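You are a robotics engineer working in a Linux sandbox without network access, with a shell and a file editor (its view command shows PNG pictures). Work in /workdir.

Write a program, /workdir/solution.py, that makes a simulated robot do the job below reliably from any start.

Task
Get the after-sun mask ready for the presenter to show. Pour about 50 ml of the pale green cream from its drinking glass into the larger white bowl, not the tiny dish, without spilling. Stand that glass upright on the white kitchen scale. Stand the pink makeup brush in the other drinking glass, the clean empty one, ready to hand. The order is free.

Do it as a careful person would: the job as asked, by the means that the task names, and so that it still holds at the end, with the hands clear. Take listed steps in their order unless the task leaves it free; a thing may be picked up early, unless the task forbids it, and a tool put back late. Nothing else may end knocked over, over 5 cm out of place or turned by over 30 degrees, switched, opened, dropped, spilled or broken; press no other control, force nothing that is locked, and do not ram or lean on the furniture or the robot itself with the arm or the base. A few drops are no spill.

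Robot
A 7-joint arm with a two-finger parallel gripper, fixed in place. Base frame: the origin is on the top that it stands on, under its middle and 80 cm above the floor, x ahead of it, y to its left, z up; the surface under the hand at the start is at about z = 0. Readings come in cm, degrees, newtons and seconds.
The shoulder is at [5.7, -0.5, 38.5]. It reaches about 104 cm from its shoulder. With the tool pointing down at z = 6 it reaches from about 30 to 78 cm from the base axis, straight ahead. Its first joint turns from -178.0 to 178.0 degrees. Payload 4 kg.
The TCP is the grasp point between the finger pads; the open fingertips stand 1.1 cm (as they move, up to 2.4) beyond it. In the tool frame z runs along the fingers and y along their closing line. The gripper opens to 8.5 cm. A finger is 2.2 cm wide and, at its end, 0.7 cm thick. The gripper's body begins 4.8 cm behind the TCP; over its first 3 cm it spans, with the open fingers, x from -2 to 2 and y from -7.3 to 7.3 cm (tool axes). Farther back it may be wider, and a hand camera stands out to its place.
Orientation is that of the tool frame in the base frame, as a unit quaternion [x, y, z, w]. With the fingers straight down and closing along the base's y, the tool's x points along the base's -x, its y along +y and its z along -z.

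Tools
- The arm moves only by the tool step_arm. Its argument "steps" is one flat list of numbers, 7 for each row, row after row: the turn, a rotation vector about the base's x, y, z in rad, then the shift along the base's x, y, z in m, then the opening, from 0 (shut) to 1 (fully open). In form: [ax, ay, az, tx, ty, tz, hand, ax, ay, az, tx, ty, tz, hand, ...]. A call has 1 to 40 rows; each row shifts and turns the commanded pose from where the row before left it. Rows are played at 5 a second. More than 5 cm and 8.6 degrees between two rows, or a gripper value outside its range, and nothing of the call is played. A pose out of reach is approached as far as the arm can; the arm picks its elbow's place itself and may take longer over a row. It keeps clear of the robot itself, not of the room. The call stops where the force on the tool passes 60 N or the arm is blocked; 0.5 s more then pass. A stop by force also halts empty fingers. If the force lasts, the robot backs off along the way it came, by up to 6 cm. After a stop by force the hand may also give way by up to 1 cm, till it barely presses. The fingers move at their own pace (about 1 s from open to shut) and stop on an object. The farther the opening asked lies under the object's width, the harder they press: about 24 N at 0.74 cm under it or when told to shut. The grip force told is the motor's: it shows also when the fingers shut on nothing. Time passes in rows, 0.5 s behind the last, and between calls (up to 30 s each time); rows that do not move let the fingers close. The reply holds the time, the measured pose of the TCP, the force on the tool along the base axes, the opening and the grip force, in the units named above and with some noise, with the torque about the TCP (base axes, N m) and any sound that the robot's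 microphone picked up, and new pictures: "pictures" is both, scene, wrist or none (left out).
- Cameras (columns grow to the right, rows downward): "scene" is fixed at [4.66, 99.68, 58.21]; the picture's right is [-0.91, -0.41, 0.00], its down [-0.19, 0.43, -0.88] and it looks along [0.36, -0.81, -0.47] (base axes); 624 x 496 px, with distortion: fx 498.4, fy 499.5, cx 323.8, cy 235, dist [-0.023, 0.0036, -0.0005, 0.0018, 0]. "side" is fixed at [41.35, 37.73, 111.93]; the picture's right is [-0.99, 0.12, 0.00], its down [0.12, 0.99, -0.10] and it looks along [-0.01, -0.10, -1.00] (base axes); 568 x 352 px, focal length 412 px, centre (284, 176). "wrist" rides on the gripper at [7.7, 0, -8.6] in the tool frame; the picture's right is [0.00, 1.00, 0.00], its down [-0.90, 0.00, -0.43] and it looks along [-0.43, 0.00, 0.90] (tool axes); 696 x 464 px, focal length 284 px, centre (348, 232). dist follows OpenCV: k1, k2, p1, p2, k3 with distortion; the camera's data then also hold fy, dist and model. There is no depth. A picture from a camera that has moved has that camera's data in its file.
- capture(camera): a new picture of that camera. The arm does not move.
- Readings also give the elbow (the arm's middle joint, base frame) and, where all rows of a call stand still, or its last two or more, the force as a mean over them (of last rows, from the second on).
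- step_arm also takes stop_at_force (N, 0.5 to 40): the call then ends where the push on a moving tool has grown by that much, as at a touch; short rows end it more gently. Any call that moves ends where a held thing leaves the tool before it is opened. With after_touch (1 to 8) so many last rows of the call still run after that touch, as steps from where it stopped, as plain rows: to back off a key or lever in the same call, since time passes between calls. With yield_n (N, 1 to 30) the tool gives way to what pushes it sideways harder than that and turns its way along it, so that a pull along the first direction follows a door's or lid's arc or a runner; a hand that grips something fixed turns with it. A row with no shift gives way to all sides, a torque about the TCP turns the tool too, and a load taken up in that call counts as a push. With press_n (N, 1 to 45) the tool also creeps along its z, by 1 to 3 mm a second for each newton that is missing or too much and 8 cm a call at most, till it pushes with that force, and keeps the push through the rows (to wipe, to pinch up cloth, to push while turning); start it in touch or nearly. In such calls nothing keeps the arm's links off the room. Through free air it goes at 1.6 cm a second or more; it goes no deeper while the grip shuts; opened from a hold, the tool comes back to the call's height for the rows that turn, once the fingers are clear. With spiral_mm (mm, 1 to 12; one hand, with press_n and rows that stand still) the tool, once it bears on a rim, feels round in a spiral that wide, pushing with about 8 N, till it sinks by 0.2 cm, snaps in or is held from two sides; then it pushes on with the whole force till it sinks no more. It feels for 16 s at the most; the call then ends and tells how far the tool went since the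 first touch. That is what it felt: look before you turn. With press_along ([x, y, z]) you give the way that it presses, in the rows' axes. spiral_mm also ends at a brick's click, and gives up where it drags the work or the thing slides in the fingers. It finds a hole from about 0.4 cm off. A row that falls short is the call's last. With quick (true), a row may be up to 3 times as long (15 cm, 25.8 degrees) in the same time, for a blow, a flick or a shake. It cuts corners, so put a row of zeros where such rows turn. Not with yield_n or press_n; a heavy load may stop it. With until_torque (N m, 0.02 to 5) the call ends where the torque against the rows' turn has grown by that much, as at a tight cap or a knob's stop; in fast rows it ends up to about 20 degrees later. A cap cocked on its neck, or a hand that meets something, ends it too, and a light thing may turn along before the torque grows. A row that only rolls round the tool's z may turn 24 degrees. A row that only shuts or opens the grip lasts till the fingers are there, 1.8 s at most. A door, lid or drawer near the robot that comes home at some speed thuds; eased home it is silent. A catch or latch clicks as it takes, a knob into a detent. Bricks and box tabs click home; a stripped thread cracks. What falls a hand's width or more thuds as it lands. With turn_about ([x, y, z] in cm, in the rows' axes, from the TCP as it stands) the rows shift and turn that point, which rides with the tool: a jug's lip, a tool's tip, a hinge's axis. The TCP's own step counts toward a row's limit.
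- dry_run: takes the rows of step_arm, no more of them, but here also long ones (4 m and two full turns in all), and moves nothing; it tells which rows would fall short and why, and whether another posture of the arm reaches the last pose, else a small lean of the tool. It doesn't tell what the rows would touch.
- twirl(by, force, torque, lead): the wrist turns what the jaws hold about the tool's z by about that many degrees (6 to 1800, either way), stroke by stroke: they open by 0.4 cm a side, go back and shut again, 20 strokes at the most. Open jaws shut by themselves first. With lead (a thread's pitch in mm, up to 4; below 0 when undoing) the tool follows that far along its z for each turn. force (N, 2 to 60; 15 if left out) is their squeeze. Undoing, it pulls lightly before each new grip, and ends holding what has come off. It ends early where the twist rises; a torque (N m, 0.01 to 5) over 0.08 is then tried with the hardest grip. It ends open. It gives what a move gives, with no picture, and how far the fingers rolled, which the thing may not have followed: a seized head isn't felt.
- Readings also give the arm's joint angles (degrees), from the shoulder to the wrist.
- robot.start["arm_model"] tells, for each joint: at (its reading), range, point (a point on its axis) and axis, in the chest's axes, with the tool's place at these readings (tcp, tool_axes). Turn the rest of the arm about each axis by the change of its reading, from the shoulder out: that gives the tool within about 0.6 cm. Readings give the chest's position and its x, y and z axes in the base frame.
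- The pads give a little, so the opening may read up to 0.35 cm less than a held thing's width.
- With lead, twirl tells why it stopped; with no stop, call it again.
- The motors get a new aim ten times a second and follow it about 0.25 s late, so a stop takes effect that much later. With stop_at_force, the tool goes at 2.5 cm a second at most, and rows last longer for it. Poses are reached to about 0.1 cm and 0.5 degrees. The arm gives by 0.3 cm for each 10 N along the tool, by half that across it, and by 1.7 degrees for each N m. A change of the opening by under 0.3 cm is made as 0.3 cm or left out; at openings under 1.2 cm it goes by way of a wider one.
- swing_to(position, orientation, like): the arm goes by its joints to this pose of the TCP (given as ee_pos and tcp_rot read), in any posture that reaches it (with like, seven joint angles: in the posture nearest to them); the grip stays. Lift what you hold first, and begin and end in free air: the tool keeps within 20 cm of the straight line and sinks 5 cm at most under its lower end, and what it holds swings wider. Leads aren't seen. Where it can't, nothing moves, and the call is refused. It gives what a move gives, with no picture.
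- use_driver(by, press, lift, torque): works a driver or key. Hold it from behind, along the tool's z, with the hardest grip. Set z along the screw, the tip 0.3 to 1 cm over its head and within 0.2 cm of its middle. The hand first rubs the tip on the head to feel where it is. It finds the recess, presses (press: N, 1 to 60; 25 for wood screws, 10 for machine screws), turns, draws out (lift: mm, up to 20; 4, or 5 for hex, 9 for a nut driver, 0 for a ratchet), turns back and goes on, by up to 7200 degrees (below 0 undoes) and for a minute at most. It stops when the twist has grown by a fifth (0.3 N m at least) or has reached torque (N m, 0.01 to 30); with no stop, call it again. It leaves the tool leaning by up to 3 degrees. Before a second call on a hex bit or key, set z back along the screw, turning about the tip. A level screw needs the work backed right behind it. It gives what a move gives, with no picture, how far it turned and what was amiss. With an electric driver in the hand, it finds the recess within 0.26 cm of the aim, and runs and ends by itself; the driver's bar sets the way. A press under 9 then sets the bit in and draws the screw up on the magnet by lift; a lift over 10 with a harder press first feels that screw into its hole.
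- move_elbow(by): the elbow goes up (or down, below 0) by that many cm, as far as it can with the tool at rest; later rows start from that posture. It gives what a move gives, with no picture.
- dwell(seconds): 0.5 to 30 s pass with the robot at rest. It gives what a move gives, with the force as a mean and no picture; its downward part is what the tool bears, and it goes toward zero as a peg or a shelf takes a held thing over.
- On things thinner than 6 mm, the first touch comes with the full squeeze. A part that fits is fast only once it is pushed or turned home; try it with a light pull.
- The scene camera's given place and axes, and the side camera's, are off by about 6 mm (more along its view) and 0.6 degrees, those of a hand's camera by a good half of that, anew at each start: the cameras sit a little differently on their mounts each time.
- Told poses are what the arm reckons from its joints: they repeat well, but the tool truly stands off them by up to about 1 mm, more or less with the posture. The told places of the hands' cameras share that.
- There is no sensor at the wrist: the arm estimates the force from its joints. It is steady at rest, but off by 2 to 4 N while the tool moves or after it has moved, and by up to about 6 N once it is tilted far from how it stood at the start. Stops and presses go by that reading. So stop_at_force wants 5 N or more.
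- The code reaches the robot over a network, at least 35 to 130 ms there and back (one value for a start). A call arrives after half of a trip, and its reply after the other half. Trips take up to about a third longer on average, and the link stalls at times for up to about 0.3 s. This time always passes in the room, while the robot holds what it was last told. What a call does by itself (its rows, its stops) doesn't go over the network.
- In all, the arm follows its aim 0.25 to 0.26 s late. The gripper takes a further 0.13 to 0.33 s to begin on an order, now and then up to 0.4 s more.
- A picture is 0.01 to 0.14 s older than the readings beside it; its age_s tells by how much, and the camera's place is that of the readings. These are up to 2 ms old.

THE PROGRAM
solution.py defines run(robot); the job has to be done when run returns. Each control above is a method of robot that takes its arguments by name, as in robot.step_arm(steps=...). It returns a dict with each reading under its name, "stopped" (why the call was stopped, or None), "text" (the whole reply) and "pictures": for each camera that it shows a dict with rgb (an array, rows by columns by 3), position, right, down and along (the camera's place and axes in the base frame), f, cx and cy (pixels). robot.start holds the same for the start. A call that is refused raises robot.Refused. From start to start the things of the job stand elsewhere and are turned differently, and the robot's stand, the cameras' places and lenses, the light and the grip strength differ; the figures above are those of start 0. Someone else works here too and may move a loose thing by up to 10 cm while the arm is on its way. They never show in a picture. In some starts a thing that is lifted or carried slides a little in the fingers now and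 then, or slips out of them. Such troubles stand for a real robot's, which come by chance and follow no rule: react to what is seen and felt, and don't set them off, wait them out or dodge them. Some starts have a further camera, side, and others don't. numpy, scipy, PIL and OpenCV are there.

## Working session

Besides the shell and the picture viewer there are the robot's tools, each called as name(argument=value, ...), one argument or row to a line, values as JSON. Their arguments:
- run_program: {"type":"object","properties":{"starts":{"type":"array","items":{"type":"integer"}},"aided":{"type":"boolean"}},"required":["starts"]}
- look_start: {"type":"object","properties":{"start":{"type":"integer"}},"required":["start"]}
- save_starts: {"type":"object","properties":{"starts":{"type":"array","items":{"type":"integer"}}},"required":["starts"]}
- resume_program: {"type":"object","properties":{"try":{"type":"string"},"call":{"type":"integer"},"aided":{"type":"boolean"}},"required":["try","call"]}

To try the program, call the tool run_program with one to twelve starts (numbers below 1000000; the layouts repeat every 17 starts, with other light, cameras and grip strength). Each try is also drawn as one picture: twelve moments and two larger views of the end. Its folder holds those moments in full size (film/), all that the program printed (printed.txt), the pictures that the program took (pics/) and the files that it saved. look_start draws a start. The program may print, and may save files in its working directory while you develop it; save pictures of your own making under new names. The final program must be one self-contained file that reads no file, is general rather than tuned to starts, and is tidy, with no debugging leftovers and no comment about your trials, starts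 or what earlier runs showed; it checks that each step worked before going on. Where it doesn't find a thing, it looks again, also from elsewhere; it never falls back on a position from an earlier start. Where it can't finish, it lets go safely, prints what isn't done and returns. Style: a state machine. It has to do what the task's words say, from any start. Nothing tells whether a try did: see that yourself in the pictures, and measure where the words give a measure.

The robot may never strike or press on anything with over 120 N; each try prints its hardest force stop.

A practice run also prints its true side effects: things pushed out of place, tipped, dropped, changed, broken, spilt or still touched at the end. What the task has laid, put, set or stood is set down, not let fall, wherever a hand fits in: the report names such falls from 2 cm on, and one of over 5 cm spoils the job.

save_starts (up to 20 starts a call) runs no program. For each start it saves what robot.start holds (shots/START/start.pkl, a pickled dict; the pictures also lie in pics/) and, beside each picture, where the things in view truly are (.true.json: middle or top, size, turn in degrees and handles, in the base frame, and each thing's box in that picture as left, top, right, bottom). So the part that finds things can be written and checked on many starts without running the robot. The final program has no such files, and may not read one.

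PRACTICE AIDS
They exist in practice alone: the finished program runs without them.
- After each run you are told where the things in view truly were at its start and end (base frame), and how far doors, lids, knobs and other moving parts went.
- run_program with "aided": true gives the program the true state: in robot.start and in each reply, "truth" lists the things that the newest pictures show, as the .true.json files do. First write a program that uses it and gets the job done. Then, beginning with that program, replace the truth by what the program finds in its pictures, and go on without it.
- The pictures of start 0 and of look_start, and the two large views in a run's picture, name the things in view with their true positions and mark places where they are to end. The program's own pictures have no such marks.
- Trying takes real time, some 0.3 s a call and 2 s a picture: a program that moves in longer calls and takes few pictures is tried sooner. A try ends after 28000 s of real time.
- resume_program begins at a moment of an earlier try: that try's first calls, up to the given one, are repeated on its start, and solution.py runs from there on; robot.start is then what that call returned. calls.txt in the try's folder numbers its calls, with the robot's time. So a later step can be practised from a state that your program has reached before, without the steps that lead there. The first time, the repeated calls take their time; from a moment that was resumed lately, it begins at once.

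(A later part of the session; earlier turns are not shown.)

```bash
cd /workdir && cat dev/p1_core.py dev/p2_vision.py
```

```text
"""Pour 50 ml of cream into the bowl, stand its glass on the scale and stand the brush in the clean glass.

The glass is weighed before and after each pour, so the scale's display tells how much has been poured.
"""
import collections
import enum
import math

import cv2
import numpy as np
from scipy import ndimage, optimize
from scipy.spatial.transform import Rotation

# Lengths are in cm and angles in degrees. A pose is (position, rotation matrix).
UP = np.array([0.0, 0.0, 1.0])

GLASS_HEIGHT, GLASS_RADIUS, GLASS_FOOT_RADIUS, GLASS_FLOOR = 9.2, 3.95, 3.45, 1.5
BOWL_HEIGHT, BOWL_RADIUS, BOWL_POOL_HEIGHT = 6.8, 7.5, 1.5
SCALE_HEIGHT = 1.8
BRUSH_LENGTH, BRUSH_AXIS_HEIGHT = 17.3, 1.55

SHOULDER = np.array([6.0, 0.0, 38.5])
UPPER_ARM, FOREARM, HAND_LENGTH = 42.1, 31.4, 30.95
JOINT_LIMITS = np.array([175.0, 126.0, 175.0, 145.0, 175.0, 117.0, 175.0])
FULL_OPENING = 8.5


class Trouble(Exception):
    """A step did not work out as planned."""


# ---------------------------------------------------------------- geometry

def heading(azimuth):
    return np.array([math.cos(math.radians(azimuth)), math.sin(math.radians(azimuth)), 0.0])


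def azimuth_of(vector):
    return math.degrees(math.atan2(vector[1], vector[0]))


def bearing(point):
    """The direction in which a point lies from the arm's own axis."""
    return azimuth_of(np.asarray(point)[:2] - SHOULDER[:2])


def wrapped(angle):
    return (angle + 180.0) % 360.0 - 180.0


def unit(vector):
    return vector / np.linalg.norm(vector)


def at_height(point, z):
    return np.array([point[0], point[1], z])


def turn(axis, angle):
    return Rotation.from_rotvec(unit(axis) * math.radians(angle)).as_matrix()


def angle_between(a, b):
    return math.degrees(math.acos(np.clip(unit(a) @ unit(b), -1.0, 1.0)))


def tool_rotation(azimuth, lean):
    """Fingers leaning from straight down toward the azimuth, with the camera on that side."""
    c, s = math.cos(math.radians(lean)), math.sin(math.radians(lean))
    x, z = heading(azimuth) * c + UP * s, heading(azimuth) * s - UP * c
    return np.column_stack([x, np.cross(z, x), z])


def shifted(pose, offset):
    return pose[0] + offset, pose[1]


def backed(pose, distance):
    return shifted(pose, -distance * pose[1][:, 2])


def between(start, end, step, step_angle):
    """Evenly spaced poses after start, up to and including end."""
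    rotation = Rotation.from_matrix(end[1] @ start[1].T).as_rotvec()
    count = max(1, math.ceil(max(np.linalg.norm(end[0] - start[0]) / step,
                                 math.degrees(np.linalg.norm(rotation)) / step_angle) - 1e-6))
    return [(start[0] + (end[0] - start[0]) * k / count,
             Rotation.from_rotvec(rotation * k / count).as_matrix() @ start[1])
            for k in range(1, count + 1)]


def through(start, poses, step, step_angle):
    path = [start]
    for pose in poses:
        path += between(path[-1], pose, step, step_angle)
    return path[1:]


def posture(pose, bend):
    """Joint angles for a pose with the elbow up and the wrist bent one way (+1) or the other (-1).

    Also gives the elbow's place, and by how much the wrist lies within the arm's span.
    """
    to_wrist = pose[0] - HAND_LENGTH * pose[1][:, 2] - SHOULDER
    distance = np.linalg.norm(to_wrist)
    slack = min(distance - 25.0, UPPER_ARM + FOREARM - distance)
    distance = np.clip(distance, 20.0, UPPER_ARM + FOREARM - 0.01)
    along = unit(to_wrist)
    q1 = math.atan2(along[1], along[0])
    q2 = math.acos(along[2]) - math.acos(
        (UPPER_ARM ** 2 + distance ** 2 - FOREARM ** 2) / (2 * UPPER_ARM * distance))
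    q4 = math.acos((distance ** 2 - UPPER_ARM ** 2 - FOREARM ** 2) / (2 * UPPER_ARM * FOREARM))
    forearm = Rotation.from_euler("ZY", [q1, q2 + q4]).as_matrix()
    m = forearm.T @ pose[1] @ np.diag([-1.0, -1.0, 1.0])
    q5 = -math.atan2(bend * m[1, 2], bend * m[0, 2])
    q6 = bend * math.acos(np.clip(m[2, 2], -1.0, 1.0))
    q7 = -math.atan2(bend * m[2, 1], -bend * m[2, 0])
    elbow = SHOULDER + UPPER_ARM * (heading(math.degrees(q1)) * math.sin(q2) + UP * math.cos(q2))
    return np.degrees([q1, q2, 0.0, q4, q5, q6, q7]), elbow, slack


# ---------------------------------------------------------------- the arm

class Arm:
    """Moves the tool through poses and keeps its newest readings."""

    def __init__(self, robot):
        self.robot = robot
        self.reply = robot.start
        self.opening = 1.0

    @property
    def pose(self):
        return np.array(self.reply["ee_pos"], float), Rotation.from_quat(self.reply["tcp_rot"]).as_matrix()

    @property
    def width(self):
        return self.reply["gripper_width"]

    @property
    def stopped(self):
        return self.reply["stopped"]

    def rows(self, poses):
        steps, last = [], self.pose
        for pose in poses:
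            steps += [*Rotation.from_matrix(pose[1] @ last[1].T).as_rotvec(),
                      *(pose[0] - last[0]) / 100.0, self.opening]
            last = pose
        return [float(value) for value in steps]

    def follow(self, poses, touch=None):
        """Play closely spaced poses. Returns whether the last one was reached."""
        options = {} if touch is None else {"stop_at_force": touch}
        steps = self.rows(poses)
        for first in range(0, len(steps), 280):
            self.reply = self.robot.step_arm(steps=steps[first:first + 280], **options)
            if self.stopped:
                return False
        return self.is_at(poses[-1])

    def is_at(self, pose):
        position, rotation = self.pose
        off = math.degrees(Rotation.from_matrix(pose[1] @ rotation.T).magnitude())
        return np.linalg.norm(pose[0] - position) < 1.0 and off < 3.0

    def move(self, *poses, step=3.0, step_angle=7.0, touch=None):
        return self.follow(through(self.pose, poses, step, step_angle), touch)

    def can_reach(self, poses):
        return "fall short" not in self.robot.dry_run(steps=self.rows(poses))["text"]

    def swing(self, pose, bend):
        """Go by the joints to a pose in free air. Returns whether it was reached."""
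        like = np.clip(posture(pose, bend)[0], 1 - JOINT_LIMITS, JOINT_LIMITS - 1)
        try:
            self.reply = self.robot.swing_to(position=pose[0].tolist(), like=like.tolist(),
                                             orientation=Rotation.from_matrix(pose[1]).as_quat().tolist())
        except self.robot.Refused:
            return False
        return self.is_at(pose)

    def set_opening(self, width):
        self.opening = float(np.clip(width / FULL_OPENING, 0.0, 1.0))
        self.reply = self.robot.step_arm(steps=([0.0] * 6 + [self.opening]) * 2)

    def wait(self, seconds):
        self.reply = self.robot.dwell(seconds=seconds)


# ---------------------------------------------------------------- seeing

RIM_RADIUS, RIM_HEIGHT, RIM_ROUNDING = 3.87, 9.07, 0.1  # of the dark line that a glass's rim shows
SCALE_HALF_SIZE = np.array([11.0, 8.5])  # the scale's x runs from its middle to its display
PAN_PLACE, DISPLAY_PLACE, BUTTON_PLACE = np.array([[-1.8, 0.0], [8.2, 0.0], [8.6, 5.5]])
HANDLE_LENGTH, HANDLE_RADIUS = 9.5, 0.7
TABLE_TINT = np.array([0.02, 0.33])      # its magenta and warm in a picture without a colour cast
CREAM, WHITE, PALE_PINK = -0.1, -0.03, 0.12     # bounds on magenta
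MOUNT_DOUBT = np.array([0.3, 0.3, 0.6, 0.3, 0.3, 0.3])
FINE_CIRCLE = np.array([heading(angle) for angle in range(0, 360, 3)])
CIRCLE = FINE_CIRCLE[::3]

# The upper outline of the hand and a held glass in the wrist picture, as slopes: across and down.
HAND_OUTLINE = [0.0, 0.3, 0.52, 0.55, 0.9, 1.3], [-0.3, -0.2, 0.0, 0.22, 0.29, 0.66]
PALM_SLOPE = 0.5    # somewhere below this, the dark palm hides a held brush

# The display's digits 0 to 9, ten columns each: '#' is ink and '+' is half ink.
DIGIT_SHAPES = """
...++#+.......+++......++++.....++#++.........++....++++++.....++##+....+++++++....++++......+##+...
..######+...+####....+######+..+######.......###+..+######+...+#####+..+#######+.+######+...######+.
.+##+.###..+#####....###++###.+##+.+##+.....+###+..+##.......+##+.+#+....+++###+.###..+##..###++###.
.##+...##.....###....++...+##..+....##+.....####+..+#+.......+#+............+##..##+..+##..##+...##+
.##....##+....###.........+##.......##+....+#+##+..###.......##+............##+..##+..+##..##....##+
.##....##+....###.........##+.....+##+....+#+.##+..#######...##++##+.......+##....##++##+..##+...##+
.##....##+....###........###.....+###+....#+..##+..+##++###..###+####......##+....######...+##++####
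.##....##+....###......+###.......++##...##...##+.......+##+.##+..+##+....###....+##+.+##...#######+
.##....##+....+##.....+##+..........+##.+##+.+###........###.##....###....##+....##+...##+......+##+
.##+...##.....###....+##+......+....+##.+########+.......###.##+...###...+##....+##....##+.......##+
.+##..+##.....###....###+.....+##...###......+###..+#+..+##+.+##..+##+...###....+##+..+##+..++..+##.
..######+...+#####+.+#######+..#######+.......##+..+#######...#######....##+.....###++###...######+.
...####+...++#####++.+######+...+###++........+#....+####+.....+###+.....##+......+####+....+####+..
"""
DIGIT_WIDTH = 1.08


class View:
    """A picture and its camera. The mount corrects the camera's told place and axes, the cast its colours."""

    def __init__(self, picture, mount=np.zeros(6), cast=np.zeros(3)):
        self.picture, self.mount = picture, mount
        self.told_axes = np.array([picture[name] for name in ("right", "down", "along")], float)
        smooth = cv2.GaussianBlur(np.asarray(picture["rgb"], np.float32), (0, 0), 0.7)
        unclipped = np.clip((255.0 - smooth.min(axis=2, keepdims=True)) / 25.0, 0.0, 1.0)
        red, green, blue = channels = np.moveaxis(np.log(smooth + 8.0) - cast * unclipped, 2, 0)
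        self.light = channels.mean(axis=0)
        self.white = 2 * channels.min(axis=0) - channels.max(axis=0)
        self.magenta = red + blue - 2 * green
        self.warm = red - blue
        self.blue = blue - green

    @property
    def position(self):
        return self.picture["position"] + self.mount[:3] @ self.told_axes

    @property
    def axes(self):
        return Rotation.from_rotvec(self.mount[3:], degrees=True).as_matrix() @ self.told_axes

    @property
    def middle(self):
        return np.array([self.picture["cx"], self.picture["cy"]])

    def mask_hand(self):
        """Blank the colours that the hand and a held glass cover."""
        across, down = np.moveaxis((np.indices(self.light.shape[::-1]).T - self.middle) / self.picture["f"], 2, 0)
        for layer in (self.white, self.magenta, self.warm):
            layer[down > np.interp(abs(across), *HAND_OUTLINE)] = np.nan

    def pixels(self, points):
        local = (points - self.position) @ self.axes.T
        slopes = local[..., :2] / np.maximum(local[..., 2:], 1e-3)
        if "dist" in self.picture:
            slopes *= 1.0 + self.picture["dist"][0] * np.minimum((slopes ** 2).sum(axis=-1, keepdims=True), 1.0)
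        return self.middle + self.picture["f"] * slopes

    def rays(self, pixels):
        axes = self.axes
        return (pixels - self.middle) / self.picture["f"] @ axes[:2] + axes[2]

    def on_plane(self, pixels, origin, normal=UP):
        rays, position = self.rays(pixels), self.position
        return position + rays * ((origin - position) @ normal / (rays @ normal))[..., None]

    def sample(self, layer, points):
        """A layer's values where the points show; NaN outside the picture."""
        pixels = self.pixels(points)
        return ndimage.map_coordinates(layer, [pixels[..., 1], pixels[..., 0]], order=1, cval=np.nan)


def colour_cast(picture):
    """By how much each channel of a camera is off, going by the colour of the table."""
    view = View(picture)
    tints = np.stack([view.magenta, view.warm], axis=-1) - TABLE_TINT
    table = (abs(tints) < 0.2).all(axis=-1) & (view.light > 4.8) & (np.max(picture["rgb"], axis=2) < 250)
    magenta, warm = np.median(tints[table], axis=0) if table.any() else (0.0, 0.0)
    return np.array([magenta / 6 + warm / 2, -magenta / 3, magenta / 6 - warm / 2], np.float32)


def grid(middle, reach, step):
    """Level points round a middle, as rows by columns by 3."""
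    offsets = np.arange(-reach, reach + step / 2, step)
    x, y = np.meshgrid(offsets, offsets, indexing="ij")
    return middle + np.stack([x, y, np.zeros_like(x)], axis=-1)


def disc(middle, radius):
    points = grid(middle, radius, radius / 6).reshape(-1, 3)
    return points[np.linalg.norm(points - middle, axis=1) <= radius]


def apart(a, b):
    return float(np.linalg.norm(np.asarray(a)[:2] - np.asarray(b)[:2]))


def share(values, test):
    """The share of the values in view that pass a test."""
    values = values[np.isfinite(values)]
    return float(test(values).mean()) if len(values) else 0.0


def clearest(matches, least):
    """The thing of the best of some matches (clearness, thing); None unless it is at least that clear."""
    clearness, thing = max(matches, key=lambda match: match[0])
    return thing if clearness >= least else None


def cream_share(view, points):
    return share(view.sample(view.magenta, points), lambda magenta: magenta < CREAM)


def pool_radius(view, bowl):
    """How far the cream has spread from the middle of the bowl."""
    middle = at_height(bowl, BOWL_POOL_HEIGHT)
    return max((radius for radius in np.arange(1.0, 5.0, 0.1)
                if cream_share(view, middle + radius * FINE_CIRCLE) > 0.55), default=0.0)


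def rim_contrast(view, middles, outward):
    """By how much a supposed rim is darker than what lies on both sides of it."""
    inner, *band, outer = (view.sample(view.light, middles + outward * (RIM_RADIUS + out))
                           for out in (-0.42, -0.09, 0.0, 0.09, 0.42))
    return np.nan_to_num(np.minimum(inner, outer) - np.min(band, axis=0))


def rim_score(view, middles, outward=CIRCLE):
    """How much of a dark rim shows round each of the middles, from 0 to 1."""
    return np.clip(rim_contrast(view, middles[..., None, :], outward) / 0.15, 0.0, 1.0).mean(axis=-1)


def rim_pixels(view, middle, outward, reach):
    """The pixels of the dark line that runs within reach of a supposed rim."""
    offsets = np.arange(-reach, reach, 0.02)
    profiles = view.sample(view.light, middle + outward[:, None] * (RIM_RADIUS + np.arange(
        -reach - 0.6, reach + 0.6, 0.02))[:, None])
    profiles = ndimage.gaussian_filter1d(profiles, 4.0, axis=1, truncate=2.0)
    left, centre, right = (profiles[:, first:first + len(offsets)] for first in (12, 30, 48))
    depth = np.nan_to_num(np.where(np.minimum(left, right) > centre, (left + right) / 2 - centre, 0.0))
    points = middle + outward * (RIM_RADIUS + offsets[depth.argmax(axis=1)])[:, None]
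    return view.pixels(points[depth.max(axis=1) > 0.05])


def rim_misfit(view, pixels, middle, normal=UP):
    return np.linalg.norm(view.on_plane(pixels, middle, normal) - middle, axis=-1) - RIM_RADIUS
< truncated lines 354-374 >
...+ out) for out in (-0.42, 0.42)])
    free = ((view.sample(view.light, beside) > 4.5) & (view.sample(view.magenta, beside) < 0.16)).all(axis=0)
    hits = (free & (rim_contrast(view, middles, outward) > 0.15)).sum(axis=1)
    return bool((hits / np.maximum(free.sum(axis=1), 6)).max() > 0.7)


class Rim:
    """The rim of a standing glass, with the sightings (view, pixels) that show it at this place."""

    def __init__(self, middle):
        self.middle, self.sightings = np.array(middle, float), []

    @property
    def base(self):
        return self.middle[2] - RIM_HEIGHT

    def has_cream(self):
        inside = disc(at_height(self.middle, self.base + 2.5), 3.3)
        return max(cream_share(view, inside) for view, _ in self.sightings) > 0.15


class Eye:
    """The cameras. The wrist camera's mount is corrected so that the sightings of each standing glass agree."""

    def __init__(self, robot):
        self.robot = robot
        self.mount = np.zeros(6)
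        self.casts = {camera: colour_cast(picture) for camera, picture in robot.start["pictures"].items()}
        self.rims = []

    def look(self):
        return View(self.robot.capture(camera="wrist")["pictures"]["wrist"], self.mount, self.casts["wrist"])

    def look_from_afar(self):
        return View(self.robot.capture(camera="scene")["pictures"]["scene"], cast=self.casts["scene"])

    def note(self, view, middle, known, tolerance):
        """Book a sighting to the one of the known rims that stands there, or to a new one, and return it."""
        rim = next((rim for rim in known if np.linalg.norm(rim.middle - middle) < tolerance), Rim(middle))
        if rim not in self.rims:
            self.rims.append(rim)
        rim.sightings.append((view, rim_pixels(view, middle, CIRCLE, 0.35)))
        return rim

    def adjust(self):
        def residuals(values):
            self.mount[:] = values[:6]
            for rim, place in zip(self.rims, values[6:].reshape(-1, 2)):
                rim.middle[:2] = place
            return np.concatenate([self.mount / MOUNT_DOUBT] + [
                rim_misfit(view, pixels, rim.middle) / 0.12 for rim in self.rims for view, pixels in rim.sightings])
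        residuals(solve(residuals, np.concatenate([self.mount] + [rim.middle[:2] for rim in self.rims])))


def rim_edge_pixels(view, middle, outward, reach):
    """The pixels of a close rim's outer edge: the sharpest step with an even background beyond it."""
    radii = RIM_RADIUS + RIM_ROUNDING + np.arange(-reach, reach, 0.01)
    inside, *beyond = (view.sample(view.light, middle + outward[:, None] * (radii + out)[:, None])
                       for out in (-0.04, 0.04, 0.1, 0.16))
    steps = np.nan_to_num(abs(beyond[0] - inside) / (0.05 + np.ptp(beyond, axis=0)))
    points = middle + outward * radii[steps.argmax(axis=1), None]
    return view.pixels(points[steps.max(axis=1) > 1.5])


def rim_edge_misfit(view, pixels, middle, normal):
    outward, rays = view.on_plane(pixels, middle, normal) - middle, view.rays(pixels)
    radii = np.linalg.norm(outward, axis=1)
    slant = np.hypot(1.0, (rays * outward).sum(axis=1) / radii / (rays @ normal))
    return (radii - RIM_RADIUS) / slant - RIM_ROUNDING


def fit_held_rim(view, pose, guess):
    """The middle and axis, in the tool frame, of the rim of the glass in the fingers; None if none shows."""
    position, rotation = pose

    def placed(shift, pivot, roll=0.0):
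        turned = rotation @ Rotation.from_rotvec([roll, pivot, 0.0], degrees=True).as_matrix() @ guess.frame
        return position + (guess.rim + shift) @ rotation.T, turned

    def residuals(values, pixels, doubt):
        middle, turned = placed(values[:3], *values[3:])
        return np.append(rim_edge_misfit(view, pixels, middle, turned[:, 2]) / doubt, values[4])

    shifts = grid(np.zeros(3), 3.0, 0.15).reshape(-1, 3)[:, [0, 2, 1]]
    starts, fits = [], []
    for pivot in range(-28, 21, 4):
        middles, turned = placed(shifts, pivot)
        scores = rim_score(view, middles, CIRCLE @ turned.T)
        starts.append((scores.max(), *shifts[scores.argmax()], pivot, 0.0))
    for _, *values in sorted(starts)[-6:]:
        for reach in (0.4, 0.25, 0.12):
            middle, turned = placed(values[:3], *values[3:])
            sighting = rim_edge_pixels(view, middle, FINE_CIRCLE @ turned.T, reach), reach / 8
            values = optimize.least_squares(residuals, values, loss="cauchy", args=sighting,
                                            bounds=([-9, -9, -9, -29, -9], [9, 9, 9, 22, 9])).x
        fits.append(((abs(residuals(values, *sighting)) < 2).sum() / len(FINE_CIRCLE), *values))
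    clearness, *shift, pivot, _ = max(fits)
    if clearness < 0.45:
        return None
    return guess.rim + shift, turn(np.array([0.0, 1.0, 0.0]), pivot) @ guess.axis


def whiter_inside(view, inner, outer, least=1.0):
    """How clearly the inner points are whiter than their outer partners, from 0 to 1.

    The pairs in view count for the whole as long as they make up the least share.
    """
    whiter = view.sample(view.white, inner) - view.sample(view.white, outer)
    paler = view.sample(view.warm, outer) - view.sample(view.warm, inner)
    steps = np.clip(np.maximum(whiter, paler) / 0.2, -1.0, 1.0)
    return np.nansum(steps, axis=-1) / np.maximum(np.isfinite(steps).sum(axis=-1), least * steps.shape[-1])


def find_bowl(view, near, reach, least=1.0):
    """The clearness and the middle of the best match for the white bowl within reach of a place."""
    middle = at_height(near, BOWL_HEIGHT)
    for span, step, margin, ring in ((reach, 0.6, 0.55, CIRCLE), (0.8, 0.1, 0.25, FINE_CIRCLE)):
        places = grid(middle, span, step).reshape(-1, 1, 3)
        scores = whiter_inside(view, *(places + ring * (BOWL_RADIUS + out) for out in (-margin, margin)), least)
        middle = places[scores.argmax(), 0]
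    wall = view.sample(view.warm, middle + CIRCLE * (BOWL_RADIUS - 1.0))
    return scores.max() * share(wall, lambda warm: abs(warm) < 0.22), middle


class Scale:
    """Where the kitchen scale stands."""

    def __init__(self, middle, azimuth):
        self.middle, self.azimuth = middle, azimuth

    def points(self, local):
        return self.middle + np.asarray(local) @ [heading(self.azimuth), heading(self.azimuth + 90)]

    @property
    def pan(self):
        return self.points(PAN_PLACE)

    def covers(self, point):
        local = [(point - self.middle) @ heading(self.azimuth + angle) for angle in (0, 90)]
        return bool((np.abs(local) < SCALE_HALF_SIZE).all())


def scale_score(view, middles, azimuth, margin):
    """How well a white slab with a dark button shows round each of the middles."""
    spread = np.linspace(-0.75, 0.75, 7)
    edge = np.array([point for side in (-1, 1) for along in spread for point in ((side, along), (along, side))])
    outward = np.trunc(edge)
    scale = Scale(middles[:, None], azimuth)
    outline = whiter_inside(view, *(scale.points(edge * SCALE_HALF_SIZE + outward * out) for out in (-margin, margin)))
    ring = CIRCLE[::5, :2]
    button = whiter_inside(view, scale.points(BUTTON_PLACE + 1.5 * ring), scale.points(BUTTON_PLACE + 0.6 * ring))
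    face = view.sample(view.warm, scale.points(edge * SCALE_HALF_SIZE * 0.7))
    return (0.7 * outline + 0.3 * button) * (1.0 - (abs(face) > 0.22).mean(axis=-1))


def find_scale(view, near, reach):
    """The clearness and the place of the best match for the scale within reach of a place."""
    places = grid(at_height(near, SCALE_HEIGHT), reach, 1.0).reshape(-1, 3)
    places = places[abs(view.sample(view.warm, places)) < 0.3] if reach > 20 else places
    score, scale = 0.0, Scale(at_height(near, SCALE_HEIGHT), 0.0)
    for turns, margin in ((range(0, 360, 10), 1.0), ([*range(-8, 9, 2), *range(172, 189, 2)], 0.7)):
        if len(places):
            azimuths = [scale.azimuth + angle for angle in turns]
            scores = np.array([scale_score(view, places, azimuth, margin) for azimuth in azimuths])
            way, place = np.unravel_index(scores.argmax(), scores.shape)
            score, scale = scores.max(), Scale(places[place], azimuths[way])
            places = grid(scale.middle, 1.2, 0.2).reshape(-1, 3)
    return score, scale


def read_grams(view, scale):
    """The three-digit number on the scale's display; None if it can't be read with certainty."""
    ink = np.array([[".+#".index(mark) for mark in row] for row in DIGIT_SHAPES.split()], np.float32)
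    ink = cv2.GaussianBlur(np.kron(np.pad(ink, ((1, 1), (0, 0))), np.ones((3, 3), np.float32)), (0, 0), 1.8)
    shapes, pitch = np.hsplit(ink, 10), ink.shape[1] // 10
    local = grid(np.zeros(3), 3.8, DIGIT_WIDTH / pitch)[55:-55, :, :2]
    readings = []
    for skew in range(-6, 7, 2):
        face = view.sample(view.light, Scale(scale.points(DISPLAY_PLACE), scale.azimuth + skew).points(local))
        face = -np.exp(np.nan_to_num(face, nan=5.0)).astype(np.float32)
        matches = np.array([ndimage.maximum_filter(cv2.matchTemplate(face, shape, cv2.TM_CCOEFF_NORMED), (3, 7))
                            for shape in shapes])
        cells = np.array([matches[:, :, k * pitch:matches.shape[2] - (2 - k) * pitch] for k in range(3)])
        worst = cells.max(axis=1).min(axis=0)
        row, column = np.unravel_index(worst.argmax(), worst.shape)
        readings.append(cells[:, :, row, column])
    best = max(readings, key=lambda matches: matches.max(axis=1).sum())
    ranked = np.sort(best, axis=1)
    if ranked[:, -1].min() < 0.82 or (ranked[:, -1] - ranked[:, -2]).min() < 0.05:
        return None
    return int(best.argmax(axis=1) @ [100, 10, 1])


def is_pink(view, points, least):
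    """Which of the points have the colour of the brush's handle, with at least that much magenta left in it."""
    magenta, warm, light = (view.sample(layer, points) for layer in (view.magenta, view.warm, view.light))
    return (magenta > least) & (magenta < 0.9) & (warm > -0.15) & (warm < 0.47) & (light > 4.4)


def brush_score(view, collars, azimuth, margin):
    """How well a lying brush shows with its collar, where the handle meets the ferrule, at each of these places.

    Glare may whiten the handle, but it stays bluer than the table beside it and than the golden ferrule.
    """
    def points(alongs, asides):
        offsets = [[along * heading(azimuth) + aside * heading(azimuth + 90) for aside in asides] for along in alongs]
        return collars[:, None, None] + offsets

    alongs, width = np.arange(-margin, -7.0, -1.2), np.array([-1.0, 0.0, 1.0]) * (HANDLE_RADIUS - margin)
    handle = points(alongs, width)
    blue, light = (view.sample(layer, handle).mean(axis=2, keepdims=True) for layer in (view.blue, view.light))
    beside = view.sample(view.blue, points(alongs, np.array([-1.0, 1.0]) * (HANDLE_RADIUS + margin)))
    ferrule = view.sample(view.blue, points([margin, 1.5], [-0.55, 0.0, 0.55])).mean(axis=2, keepdims=True)
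    bristles = view.sample(view.light, points([4.5, 5.5, 6.5], [-0.8, 0.0, 0.8]))
    parts = (np.tanh((blue - beside) / 0.1), np.tanh((blue[:, :1] - ferrule) / 0.2),
             np.tanh((light[:, :3] - bristles) / 0.4), is_pink(view, handle, WHITE))
    return np.prod([np.maximum(np.nan_to_num(part).mean(axis=(1, 2)), 0.0) for part in parts], axis=0)


def find_brush(view, near, reach):
    """The clearness, the end of the handle and the azimuth toward the bristles of the best match for a lying brush."""
    places = grid(at_height(near, BRUSH_AXIS_HEIGHT), reach, 0.3)
    ridges = ndimage.white_tophat(np.nan_to_num(view.sample(view.blue, places)), 9) > 0.08
    collars = places[ndimage.binary_dilation(ridges & is_pink(view, places, WHITE))]
    score, collar, azimuth = 0.0, near, 0.0
    for turns, margin in ((range(0, 360, 8), 0.45), (range(-8, 9), 0.2)):
        if len(collars):
            scores = np.array([brush_score(view, collars, azimuth + angle, margin) for angle in turns])
            way, place = np.unravel_index(scores.argmax(), scores.shape)
            score, collar, azimuth = scores.max(), collars[place], azimuth + turns[way]
            collars = grid(collar, 0.7, 0.07).reshape(-1, 3)
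    return score, (collar - HANDLE_LENGTH * heading(azimuth), azimuth)


def fit_held_brush(view, pose, guess):
    """The handle's end and the axis, in the tool frame, of the brush in the fingers; None if it isn't there."""
    position, rotation = pose
    along, across = np.meshgrid(np.arange(-7.0, 13.0, 0.06), np.arange(-0.8, 0.81, 0.06), indexing="ij")
    local = guess.tip + along[..., None] * guess.axis + across[..., None] * guess.frame[:, 1]
    plane = position + local @ rotation.T
    pink = ndimage.binary_opening(is_pink(view, plane, PALE_PINK))
    stretches, _ = ndimage.label(pink.any(axis=1))
    handle = pink & (stretches == np.bincount(stretches, pink.sum(axis=1)).argmax())[:, None]
    broad = handle & (handle.sum(axis=1, keepdims=True) > 12)
    if broad.any(axis=1).sum() < 25:
        return None
    tip = local[handle & (along < along[handle].min() + 0.3)].mean(axis=0)
    collar = local[broad & (along > along[broad].max() - 0.4)].mean(axis=0)
    beyond = position + (tip - np.outer([0.6, 0.9], guess.axis)) @ rotation.T
    is_low = (view.pixels(beyond[0]) - view.middle)[1] > PALM_SLOPE * view.picture["f"]
    if is_low and not view.sample(view.light, beyond).min() > 4.3 and (tip - guess.tip) @ guess.axis > 0.0:
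        tip = guess.tip
    camera = (view.position - position) @ rotation
    rays = [unit(end - camera) for end in (tip, collar)]
    expected = guess.tip, guess.tip + (HANDLE_LENGTH - 0.3) * guess.axis

    def ends(distances):
        return [camera + ray * distance for ray, distance in zip(rays, distances)]

    def residuals(distances):
        tip, collar = ends(distances)
        return np.concatenate([[(np.linalg.norm(collar - tip) - HANDLE_LENGTH + 0.3) / 0.3],
                               (tip - expected[0]) / 3.0, (collar - expected[1]) / 0.6])
    tip, collar = ends(solve(residuals, [np.linalg.norm(end - camera) for end in expected]))
    return tip, unit(collar - tip)


def find_tall_things(scene, views, near, reach):
    """Posts (x, y, radius, top) where a vivid colour shows over the table both from the side and from above."""
    from_side = ndimage.maximum_filter(scene.magenta * (scene.light > 3.6), 9)
    places = grid(at_height(near, 0.0), reach, 1.0)
    tops = np.zeros(places.shape[:2])
    for height in np.arange(6.0, 23.0, 1.0):
        points = places + height * UP
        magenta, light = (np.array([view.sample(getattr(view, name), points) for view in views])
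                          for name in ("magenta", "light"))
        plain = (magenta < 0.4) & (light > 4.6)
        tops[(scene.sample(from_side, points) > 0.6) & (magenta > 0.6).any(axis=0) & ~plain.any(axis=0)] = height
    tall = (tops > 0) & (tops == ndimage.maximum_filter(tops, 3))
    return [(*place[:2], 2.5, top) for place, top in zip(places[tall], tops[tall])]
```

```bash
cd /workdir && cat dev/p4_job.py
```

```text
# ---------------------------------------------------------------- measuring out

GRAMS_WANTED, GRAMS_SLACK = 50, 10  # a millilitre of the cream weighs about a gram
LEAST_POUR = 15                     # grams: stiff cream doesn't start to flow for less
MOST_TILTS = 6
# The weight that the glass keeps after a tilt, as (grams, tilts): for cream that runs, and for cream that is stiff.
RUNNY_POUR = [300, 305, 310, 325, 342], [85.0, 82.0, 80.0, 76.0, 72.0]
STIFF_POUR = [281, 287, 292, 300, 311, 318], [STEEPEST_TILT, 117.0, 113.0, 106.5, 100.0, 97.5]


class Dose:
    """Keeps account of the weighings and the tilts, and tells how far to tip the glass next."""

    def __init__(self):
        self.weights, self.tilts = [], []
        self.is_weighed = False

    @property
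    def poured(self):
        return self.weights[0] - self.weights[-1] if self.weights else 0

    @property
    def is_due(self):
        """Whether a further pour would come closer to the amount wanted, going by a weighing that still holds."""
        return self.is_weighed and self.poured < GRAMS_WANTED - LEAST_POUR / 2 and len(self.tilts) < MOST_TILTS

    @property
    def runny_grams(self):
        """What to pour if the cream runs. The last of it clings, so a low glass takes two halves."""
        is_enough = self.weights[0] - RUNNY_POUR[0][0] > GRAMS_WANTED - 4
        return GRAMS_WANTED if is_enough else GRAMS_WANTED / 2

    @property
    def runny_tilt(self):
        return np.interp(self.weights[0] - self.runny_grams, *RUNNY_POUR)

    @property
    def stiff_tilt(self):
        tilt = np.interp(min(self.weights[0] - GRAMS_WANTED, self.weights[-1] - LEAST_POUR), *STIFF_POUR)
        return min(max(tilt, self.tilts[-1] + 4.0), STEEPEST_TILT)


# ---------------------------------------------------------------- the job

TRAVEL_HEIGHT = 29.0
TOUCH, BUMP = 9.0, 14.0     # newtons at which a move stops: for an intended touch, and for an unintended one
MOST_VISITS = 14            # to any one state
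# Views over the table: the camera's distance and bearing from the arm's axis, and the hand's turn from that.
LOOKOUTS = [camera_pose(at_height(SHOULDER + distance * heading(direction), 48.0), direction + swing)
            for distance, direction, swing in ((66, 52, -70), (48, 40, 0), (52, 26, 70), (64, 20, 0),
                                               (44, 70, -40), (66, 45, 20), (50, -10, 0), (50, -45, 0))]

State = enum.Enum("State", "SURVEY FIND_GLASS TAKE_GLASS FIND_BOWL POUR STAND_GLASS WEIGH "
                           "FIND_BRUSH TAKE_BRUSH FIND_TUMBLER STAND_BRUSH INSPECT GIVE_UP END")

# Each state is a method of Job that returns the next one. After trouble, the same state follows, or this one:
AFTER_TROUBLE = {State.TAKE_GLASS: State.FIND_GLASS, State.TAKE_BRUSH: State.FIND_BRUSH,
                 State.STAND_BRUSH: State.FIND_TUMBLER, State.GIVE_UP: State.END}


class Job:
    def __init__(self, robot):
        self.arm, self.eye, self.dose = Arm(robot), Eye(robot), Dose()
        self.glass = self.tumbler = self.bowl = self.scale = self.brush = None
        self.clutter = []
        self.scene_error = None     # where the fixed camera sees the scale, less where it is
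        self.held = self.taken_at = None
        self.open_width = FULL_OPENING
        self.tumbler_stays = False
        self.glass_stands = self.brush_stands = False

    def run(self):
        state, visits = State.SURVEY, collections.Counter()
        while state is not State.END:
            visits[state] += 1
            if visits[state] > MOST_VISITS:
                state = State.GIVE_UP
            try:
                state = getattr(self, state.name.lower())()
            except (Trouble, self.arm.robot.Refused) as trouble:
                print(f"{state.name}: {trouble}")
                self.recover()
                state = AFTER_TROUBLE.get(state, state)
        self.report()

    def report(self):
        print(f"The scale read {self.dose.weights} g, so {self.dose.poured} ml are poured.")
        for step, done in (("pouring about 50 ml", abs(self.dose.poured - GRAMS_WANTED) <= GRAMS_SLACK),
                           ("standing the glass on the scale", self.glass_stands),
                           ("standing the brush in the clean glass", self.brush_stands)):
            if not done:
                print(f"Not done: {step}.")

    # ------------------------------------------------------------ moves

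    def go(self, *poses, **options):
        if not self.arm.move(*poses, **options):
            raise Trouble(self.arm.stopped or "the arm fell short")

    def travel(self, pose, bend=None):
        """Go to a pose by way of the free air above the table. Returns whether it was reached."""
        start, end = (shifted(stop, max(0.0, TRAVEL_HEIGHT - stop[0][2]) * UP) for stop in (self.arm.pose, pose))
        bend = bend or min((1, -1), key=lambda bend: strain([pose], bend))
        if not self.arm.is_at(start):
            self.arm.move(start)
        ways = [lambda: self.arm.swing(end, bend), lambda: self.arm.can_reach([end]) and self.arm.move(end),
                lambda: self.arm.swing(end, -bend)]
        if self.held is not None:
            ways[:2] = ways[1::-1]
        return any(way() for way in ways) and (self.arm.is_at(pose) or self.arm.move(pose))

    def reach(self, pose, bend):
        if not self.travel(pose, bend):
            raise Trouble(self.arm.stopped or "the arm found no way")

    def open_to(self, width):
        self.open_width = width
        self.arm.set_opening(width)

    def let_go(self):
        """Open the fingers and draw them back."""
        self.held = None
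        self.arm.set_opening(self.open_width)
        self.arm.move(backed(self.arm.pose, APPROACH), step=1.0)

    def holds(self, thing):
        return thing.WIDTHS[0] < self.arm.width < thing.WIDTHS[1]

    def recover(self):
        self.arm.wait(1.0)
        if self.held is None or not self.holds(self.held):
            self.let_go()
        if self.glass is not None:
            self.glass = Rim(self.glass.middle)

    def room(self, without=None):
        posts = [(*rim.middle[:2], GLASS_RADIUS, rim.base + GLASS_HEIGHT)
                 for rim in (self.glass, self.tumbler) if rim is not without]
        if self.bowl is not None:
            posts.append((*self.bowl[:2], BOWL_RADIUS, BOWL_HEIGHT))
        return Room(posts, self.clutter)

    # ------------------------------------------------------------ looking

    def views(self, *poses):
        """New views, one after the other: from these poses, then from all over the table."""
        return (self.eye.look() for pose in (*poses, *LOOKOUTS) if self.travel(pose))

    def search(self, name, spot, *poses):
        """Look from one pose after another until spot(view) gives something."""
        for view in self.views(*poses):
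            found = spot(view)
            if found is not None:
                return found
        raise Trouble(f"the {name} is not to be seen")

    def spot_rim(self, view, rim, reach=14.0):
        """One of the two glasses as it stands now: the same rim if it hasn't moved, None if it doesn't show."""
        other = self.tumbler if rim is self.glass else self.glass
        middles = [middle for base in (0.0, SCALE_HEIGHT) for middle in find_rims(view, rim.middle, base, reach)
                   if self.scale.covers(middle) == (base > 0) and apart(middle, other.middle) > 6.0]
        if not middles:
            return None
        seen = self.eye.note(view, max(middles, key=lambda middle: rim_score(view, middle)), [rim], 1.1)
        self.eye.adjust()
        return seen

    def survey(self):
        views, bowls, scales = [], [], []
        for view in self.views():
            views.append(view)
            for middle in find_rims(view, view.position, 0.0, 40.0):
                self.eye.note(view, middle, self.eye.rims, 1.6)
            bowls.append(find_bowl(view, view.position, 40.0))
            scales.append(find_scale(view, view.position, 40.0))
            self.brush = self.brush or self.spot_brush(view)
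            rims = sorted(self.eye.rims, key=lambda rim: -len(rim.sightings))
            found = [next((rim for rim in rims if rim.has_cream()), None),
                     next((rim for rim in rims if not rim.has_cream()), None),
                     clearest(bowls, 0.7), clearest(scales, 0.8)]
            if len(views) >= 3 and all(thing is not None for thing in found):
                break
        else:
            raise Trouble("the two glasses, the bowl and the scale are not all to be seen")
        self.glass, self.tumbler, self.bowl, self.scale = found
        self.eye.adjust()
        scene = self.eye.look_from_afar()
        self.clutter = find_tall_things(scene, views, self.tumbler.middle, 40.0)
        seen = clearest([find_scale(scene, self.scale.middle, 9.0)], 0.75)
        self.scene_error = None if seen is None else seen.middle - self.scale.middle
        return State.TAKE_GLASS

    # ------------------------------------------------------------ the glass of cream

    def find_glass(self):
        self.glass = self.search("glass of cream", lambda view: self.spot_rim(view, self.glass, 30.0),
                                 pose_to_see(self.glass.middle))
        return State.TAKE_GLASS

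    def take_glass(self):
        planned, glass = HeldGlass.as_planned(), self.glass
        azimuth = plan_glass_grasp(glass.middle, glass.base, self.room(without=glass))

        def grasp():
            return planned.upright(glass.middle, glass.base + GLASS_HEIGHT, azimuth)

        self.open_to(FULL_OPENING)
        self.reach(shifted(backed(grasp(), APPROACH), 14.0 * UP), -1)
        for back in (APPROACH, 4.5, 0.0):
            if self.spot_rim(self.eye.look(), glass) is not glass:
                raise Trouble("the glass isn't where it was")
            self.go(backed(grasp(), back), step=0.5, touch=BUMP)
        seen = fit_held_rim(self.eye.look(), self.arm.pose, planned)
        if seen is None or np.linalg.norm(seen[0] - planned.rim) > 1.3:
            raise Trouble("the glass isn't between the fingers")
        self.arm.set_opening(0.0)
        if not self.holds(planned):
            raise Trouble("the fingers missed the glass")
        self.held, self.taken_at, self.glass_stands = planned, self.arm.pose, False
        self.go(planned.upright(glass.middle, CARRY_RIM_HEIGHT, azimuth), step=1.0)
        self.check_grip()
        if not self.held.is_firm():
            self.lower(glass.middle, glass.base, azimuth)
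            self.set_down(glass.middle, glass.base, azimuth)
            print("The glass slid in the fingers and is taken anew.")
            return State.FIND_GLASS
        return State.POUR if self.dose.is_due else State.STAND_GLASS

    def check_grip(self):
        """Look how the glass sits in the fingers now, and return the view past it."""
        view = self.eye.look()
        if not self.holds(self.held):
            raise Trouble("the glass has slipped out")
        seen = fit_held_rim(view, self.arm.pose, HeldGlass.as_planned())
        if seen is not None and (np.linalg.norm(seen[0] - self.held.rim) > 0.5
                                 or angle_between(seen[1], self.held.axis) > 3.0):
            self.held = HeldGlass(*seen)
        view.mask_hand()
        return view

    def carry(self, place, azimuth):
        position, rotation = self.arm.pose
        self.go(*carry_path(self.held, position + rotation @ self.held.rim,
                            azimuth_of(rotation @ self.held.frame[:, 0]), place, azimuth), step=1.6, step_angle=4.0)

    def find_bowl(self):
        self.bowl = self.search("bowl", lambda view: clearest([find_bowl(view, view.position, 40.0)], 0.7))
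        return State.TAKE_GLASS

    def check_bowl(self, view):
        here, nearby = (find_bowl(view, self.bowl, reach, least=0.25) for reach in (0.6, 12.0))
        if here[0] < max(0.5, nearby[0] - 0.15):
            self.bowl = clearest([nearby], 0.75)
            raise Trouble("the bowl isn't where it was")

    def tip(self, plan, tilt, pace):
        now = angle_between(self.arm.pose[1] @ self.held.axis, UP)
        tilts = np.linspace(now, tilt, 2 + int(abs(tilt - now) / pace))[1:]
        self.go(*(self.held.pouring(*plan, tilt) for tilt in tilts), step=1.5, step_angle=pace + 1.0)

    def drain(self, plan, tilt):
        """Hold the glass at a tilt until the cream has stopped, and return the last view."""
        self.dose.tilts.append(tilt)
        self.dose.is_weighed = False
        for _ in range(2):
            held = self.held
            self.tip(plan, tilt, 1.0)
            self.arm.wait(7.0)
            view = self.check_grip()
            if self.held is held or angle_between(self.arm.pose[1] @ self.held.axis, UP) > tilt - 1.0:
                break
        return view

    def has_run_out(self, plan):
        """Tip the glass as far as runny cream needs, and see by the pool in the bowl whether that was enough."""
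        view = self.drain(plan, self.dose.runny_tilt)
        return pool_radius(view, self.bowl) > 0.47 * math.sqrt(self.dose.runny_grams)

    def pour(self):
        if self.held is None:
            return State.FIND_GLASS
        if self.bowl is None or not self.held.is_firm():
            return State.STAND_GLASS
        azimuth, side = plan_pour(self.held, self.bowl, self.room(without=self.glass))
        plan = self.bowl, azimuth, side
        self.carry(self.bowl - (GLASS_RADIUS + 0.5) * heading(azimuth + side * LIP_ANGLE), azimuth)
        try:
            for tilt in (45.0, 62.0):
                self.tip(plan, tilt, 3.0)
                self.check_bowl(self.check_grip())
            if self.dose.tilts or not self.has_run_out(plan):
                self.tip(plan, 85.0, 2.0)
                self.check_grip()
                self.drain(plan, self.dose.stiff_tilt)
        finally:
            self.tip(plan, 0.0, 2.5)
        return State.STAND_GLASS

    def check_scale(self):
        """The hand and the glass hide the scale from the wrist camera, so the fixed camera keeps an eye on it."""
        if self.scene_error is None:
            return
        expected = self.scale.middle + self.scene_error
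        seen = clearest([find_scale(self.eye.look_from_afar(), expected, 12.0)], 0.75)
        if seen is not None and apart(seen.middle, expected) > 2.5:
            self.scale = Scale(seen.middle - self.scene_error, seen.azimuth)
            raise Trouble("the scale isn't where it was")

    def lower(self, place, base, azimuth):
        self.go(self.held.upright(place, base + GLASS_HEIGHT + 2.5, azimuth), step=1.0)

    def set_down(self, place, base, azimuth):
        """Ease the glass down until it stands, on the base or else on the table, and let it go."""
        self.check_grip()
        if self.arm.move(self.held.upright(place, GLASS_HEIGHT - 1.2, azimuth), step=0.25, touch=TOUCH):
            raise Trouble("nothing took the glass over")
        position, rotation = self.arm.pose
        if not self.holds(self.held) or (position + rotation @ self.held.rim)[2] > base + GLASS_HEIGHT + 1.0:
            raise Trouble("the glass stopped above its place")
        self.glass = Rim(at_height(place, base + RIM_HEIGHT))
        self.let_go()

    def stand_glass(self):
        if self.held is None:
            return State.FIND_GLASS
        pan = self.scale.pan
        azimuth = plan_glass_grasp(pan, SCALE_HEIGHT, self.room(without=self.glass))
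        self.carry(pan, azimuth)
        self.check_grip()
        self.lower(pan, SCALE_HEIGHT, azimuth)
        self.check_scale()
        self.set_down(pan, SCALE_HEIGHT, azimuth)
        return State.WEIGH

    def spot_weight(self, view):
        """Bring the places of the scale and the glass up to date. Gives the grams, or 0 if it stands amiss."""
        scale = clearest([find_scale(view, self.scale.middle, 14.0)], 0.75)
        self.scale = scale or self.scale
        glass = scale and self.spot_rim(view, self.glass)
        if glass is None:
            return None
        self.glass, self.glass_stands = glass, apart(glass.middle, scale.pan) < 4.0
        return read_grams(view, scale) if self.glass_stands else 0

    def weigh(self):
        azimuth = plan_glass_grasp(self.glass.middle, self.glass.base, self.room(without=self.glass))
        poses = [camera_pose(at_height(self.scale.points([out, aside]), height) - 3.0 * heading(azimuth), azimuth)
                 for out, aside, height in ((3, 0, 27), (11, 0, 28), (7, 8, 28), (7, -6, 34), (16, 5, 30))]
        grams = self.search("glass on the scale, with its weight,", self.spot_weight, *poses)
        if not self.glass_stands:
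            return State.TAKE_GLASS
        self.dose.weights.append(grams)
        self.dose.is_weighed = True
        if self.dose.is_due:
            return State.FIND_BOWL if self.bowl is None else State.TAKE_GLASS
        return State.INSPECT if self.brush_stands else State.FIND_BRUSH

    # ------------------------------------------------------------ the brush

    @staticmethod
    def spot_brush(view):
        return clearest([find_brush(view, view.position, 40.0)], 0.5)

    def find_brush(self):
        poses = [pose_to_see(self.brush[0] + 8.0 * heading(self.brush[1]))] if self.brush else []
        self.brush = self.search("brush", self.spot_brush, *poses)
        return State.TAKE_BRUSH

    def take_brush(self):
        lean = plan_brush_grasp(*self.brush, self.room())
        grasp = brush_grasp(*self.brush, lean)
        self.open_to(BRUSH_OPENING)
        self.reach(shifted(grasp, 22.0 * UP), 1)
        for height in (8.0, 3.5, 0.0):
            seen = clearest([find_brush(self.eye.look(), grasp[0], 6.0)], 0.5)
            if (seen is None or apart(brush_grasp(*seen, lean)[0], grasp[0]) > 1.3
                    or abs(wrapped(seen[1] - self.brush[1])) > 12.0):
                raise Trouble("the brush isn't where it was")
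            self.brush, grasp = seen, brush_grasp(*seen, lean)
            self.go(shifted(grasp, height * UP), step=0.5, touch=BUMP)
        self.arm.set_opening(0.0)
        position, rotation = self.arm.pose
        planned = HeldBrush((self.brush[0] - position) @ rotation, heading(self.brush[1]) @ rotation)
        seen = fit_held_brush(self.eye.look(), self.arm.pose, planned)
        if not self.holds(planned) or seen is None or np.linalg.norm(seen[0] - planned.tip) > 3.0:
            raise Trouble("the fingers missed the brush's ferrule")
        self.held, self.taken_at = HeldBrush(*seen), self.arm.pose
        self.go(shifted(grasp, 26.0 * UP), step=1.2)
        if not self.holds(self.held):
            raise Trouble("the brush has slipped out")
        return State.STAND_BRUSH

    def check_brush(self, azimuth):
        """Look how the brush sits in the fingers now, and whether the tumbler is under it."""
        view = self.eye.look()
        if not self.holds(self.held):
            raise Trouble("the brush has slipped out")
        if not (self.tumbler_stays or rim_shows_past_hand(view, self.tumbler.middle, azimuth)):
            raise Trouble("the clean glass doesn't show under the brush")
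        seen = fit_held_brush(view, self.arm.pose, self.held)
        if seen is not None:
            self.held = HeldBrush(*seen)

    def find_tumbler(self):
        if self.held is None:
            return State.FIND_BRUSH
        azimuth, last = bearing(self.tumbler.middle), self.tumbler
        poses = [self.held.standing(at_height(last.middle, 23.0) - back * heading(azimuth)
                                    + aside * heading(azimuth + 90), azimuth, BRUSH_REST_LEAN)
                 for back, aside in ((10, 15), (10, -15), (24, 15), (24, -15))]
        self.tumbler = self.search("clean glass", lambda view: self.spot_rim(view, last, 20.0), *poses)
        self.tumbler_stays = self.tumbler is last
        return State.STAND_BRUSH

    def stand_brush(self):
        place = self.tumbler.middle
        azimuth = plan_brush_rest(self.held, place, self.room(without=self.tumbler))
        self.reach(shifted(self.held.insertion(place, azimuth)[0], 10.0 * UP), -1)
        for stage in range(3):
            if stage:
                self.check_brush(azimuth)
            pose = self.held.insertion(place, azimuth)[stage]
            reached = self.arm.move(pose, step=0.5, touch=TOUCH)
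            if not reached and (stage < 2 or np.linalg.norm(self.arm.pose[0] - pose[0]) > 1.5):
                raise Trouble("the brush met something on its way in")
        if not self.holds(self.held):
            raise Trouble("the brush has slipped out")
        self.let_go()
        return State.INSPECT

    # ------------------------------------------------------------ the end

    def spot_brush_in_tumbler(self, view):
        tumbler = self.spot_rim(view, self.tumbler)
        if tumbler is None:
            return None
        self.tumbler = tumbler
        return is_pink(view, disc(tumbler.middle, 3.4), PALE_PINK).mean() > 0.04

    def inspect(self):
        self.brush_stands = self.search("clean glass", self.spot_brush_in_tumbler, pose_to_see(self.tumbler.middle))
        if not self.brush_stands:
            return State.FIND_BRUSH
        self.glass = self.search("glass of cream", lambda view: self.spot_rim(view, self.glass),
                                 pose_to_see(self.glass.middle))
        self.glass_stands = self.glass.base > 0 and apart(self.glass.middle, self.scale.pan) < 4.5
        return State.END if self.glass_stands else State.WEIGH

    def give_up(self):
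        """Put back what the hand still holds where it was taken from, and clear the hand."""
        if self.held is not None:
            above = at_height(self.taken_at[0], TRAVEL_HEIGHT), self.taken_at[1]
            self.go(shifted(self.arm.pose, max(0.0, TRAVEL_HEIGHT - self.arm.pose[0][2]) * UP), above, step=1.6)
            self.arm.move(self.taken_at, step=0.5, touch=TOUCH)
            self.let_go()
        self.travel(LOOKOUTS[1])
        return State.END


def run(robot):
    Job(robot).run()
```

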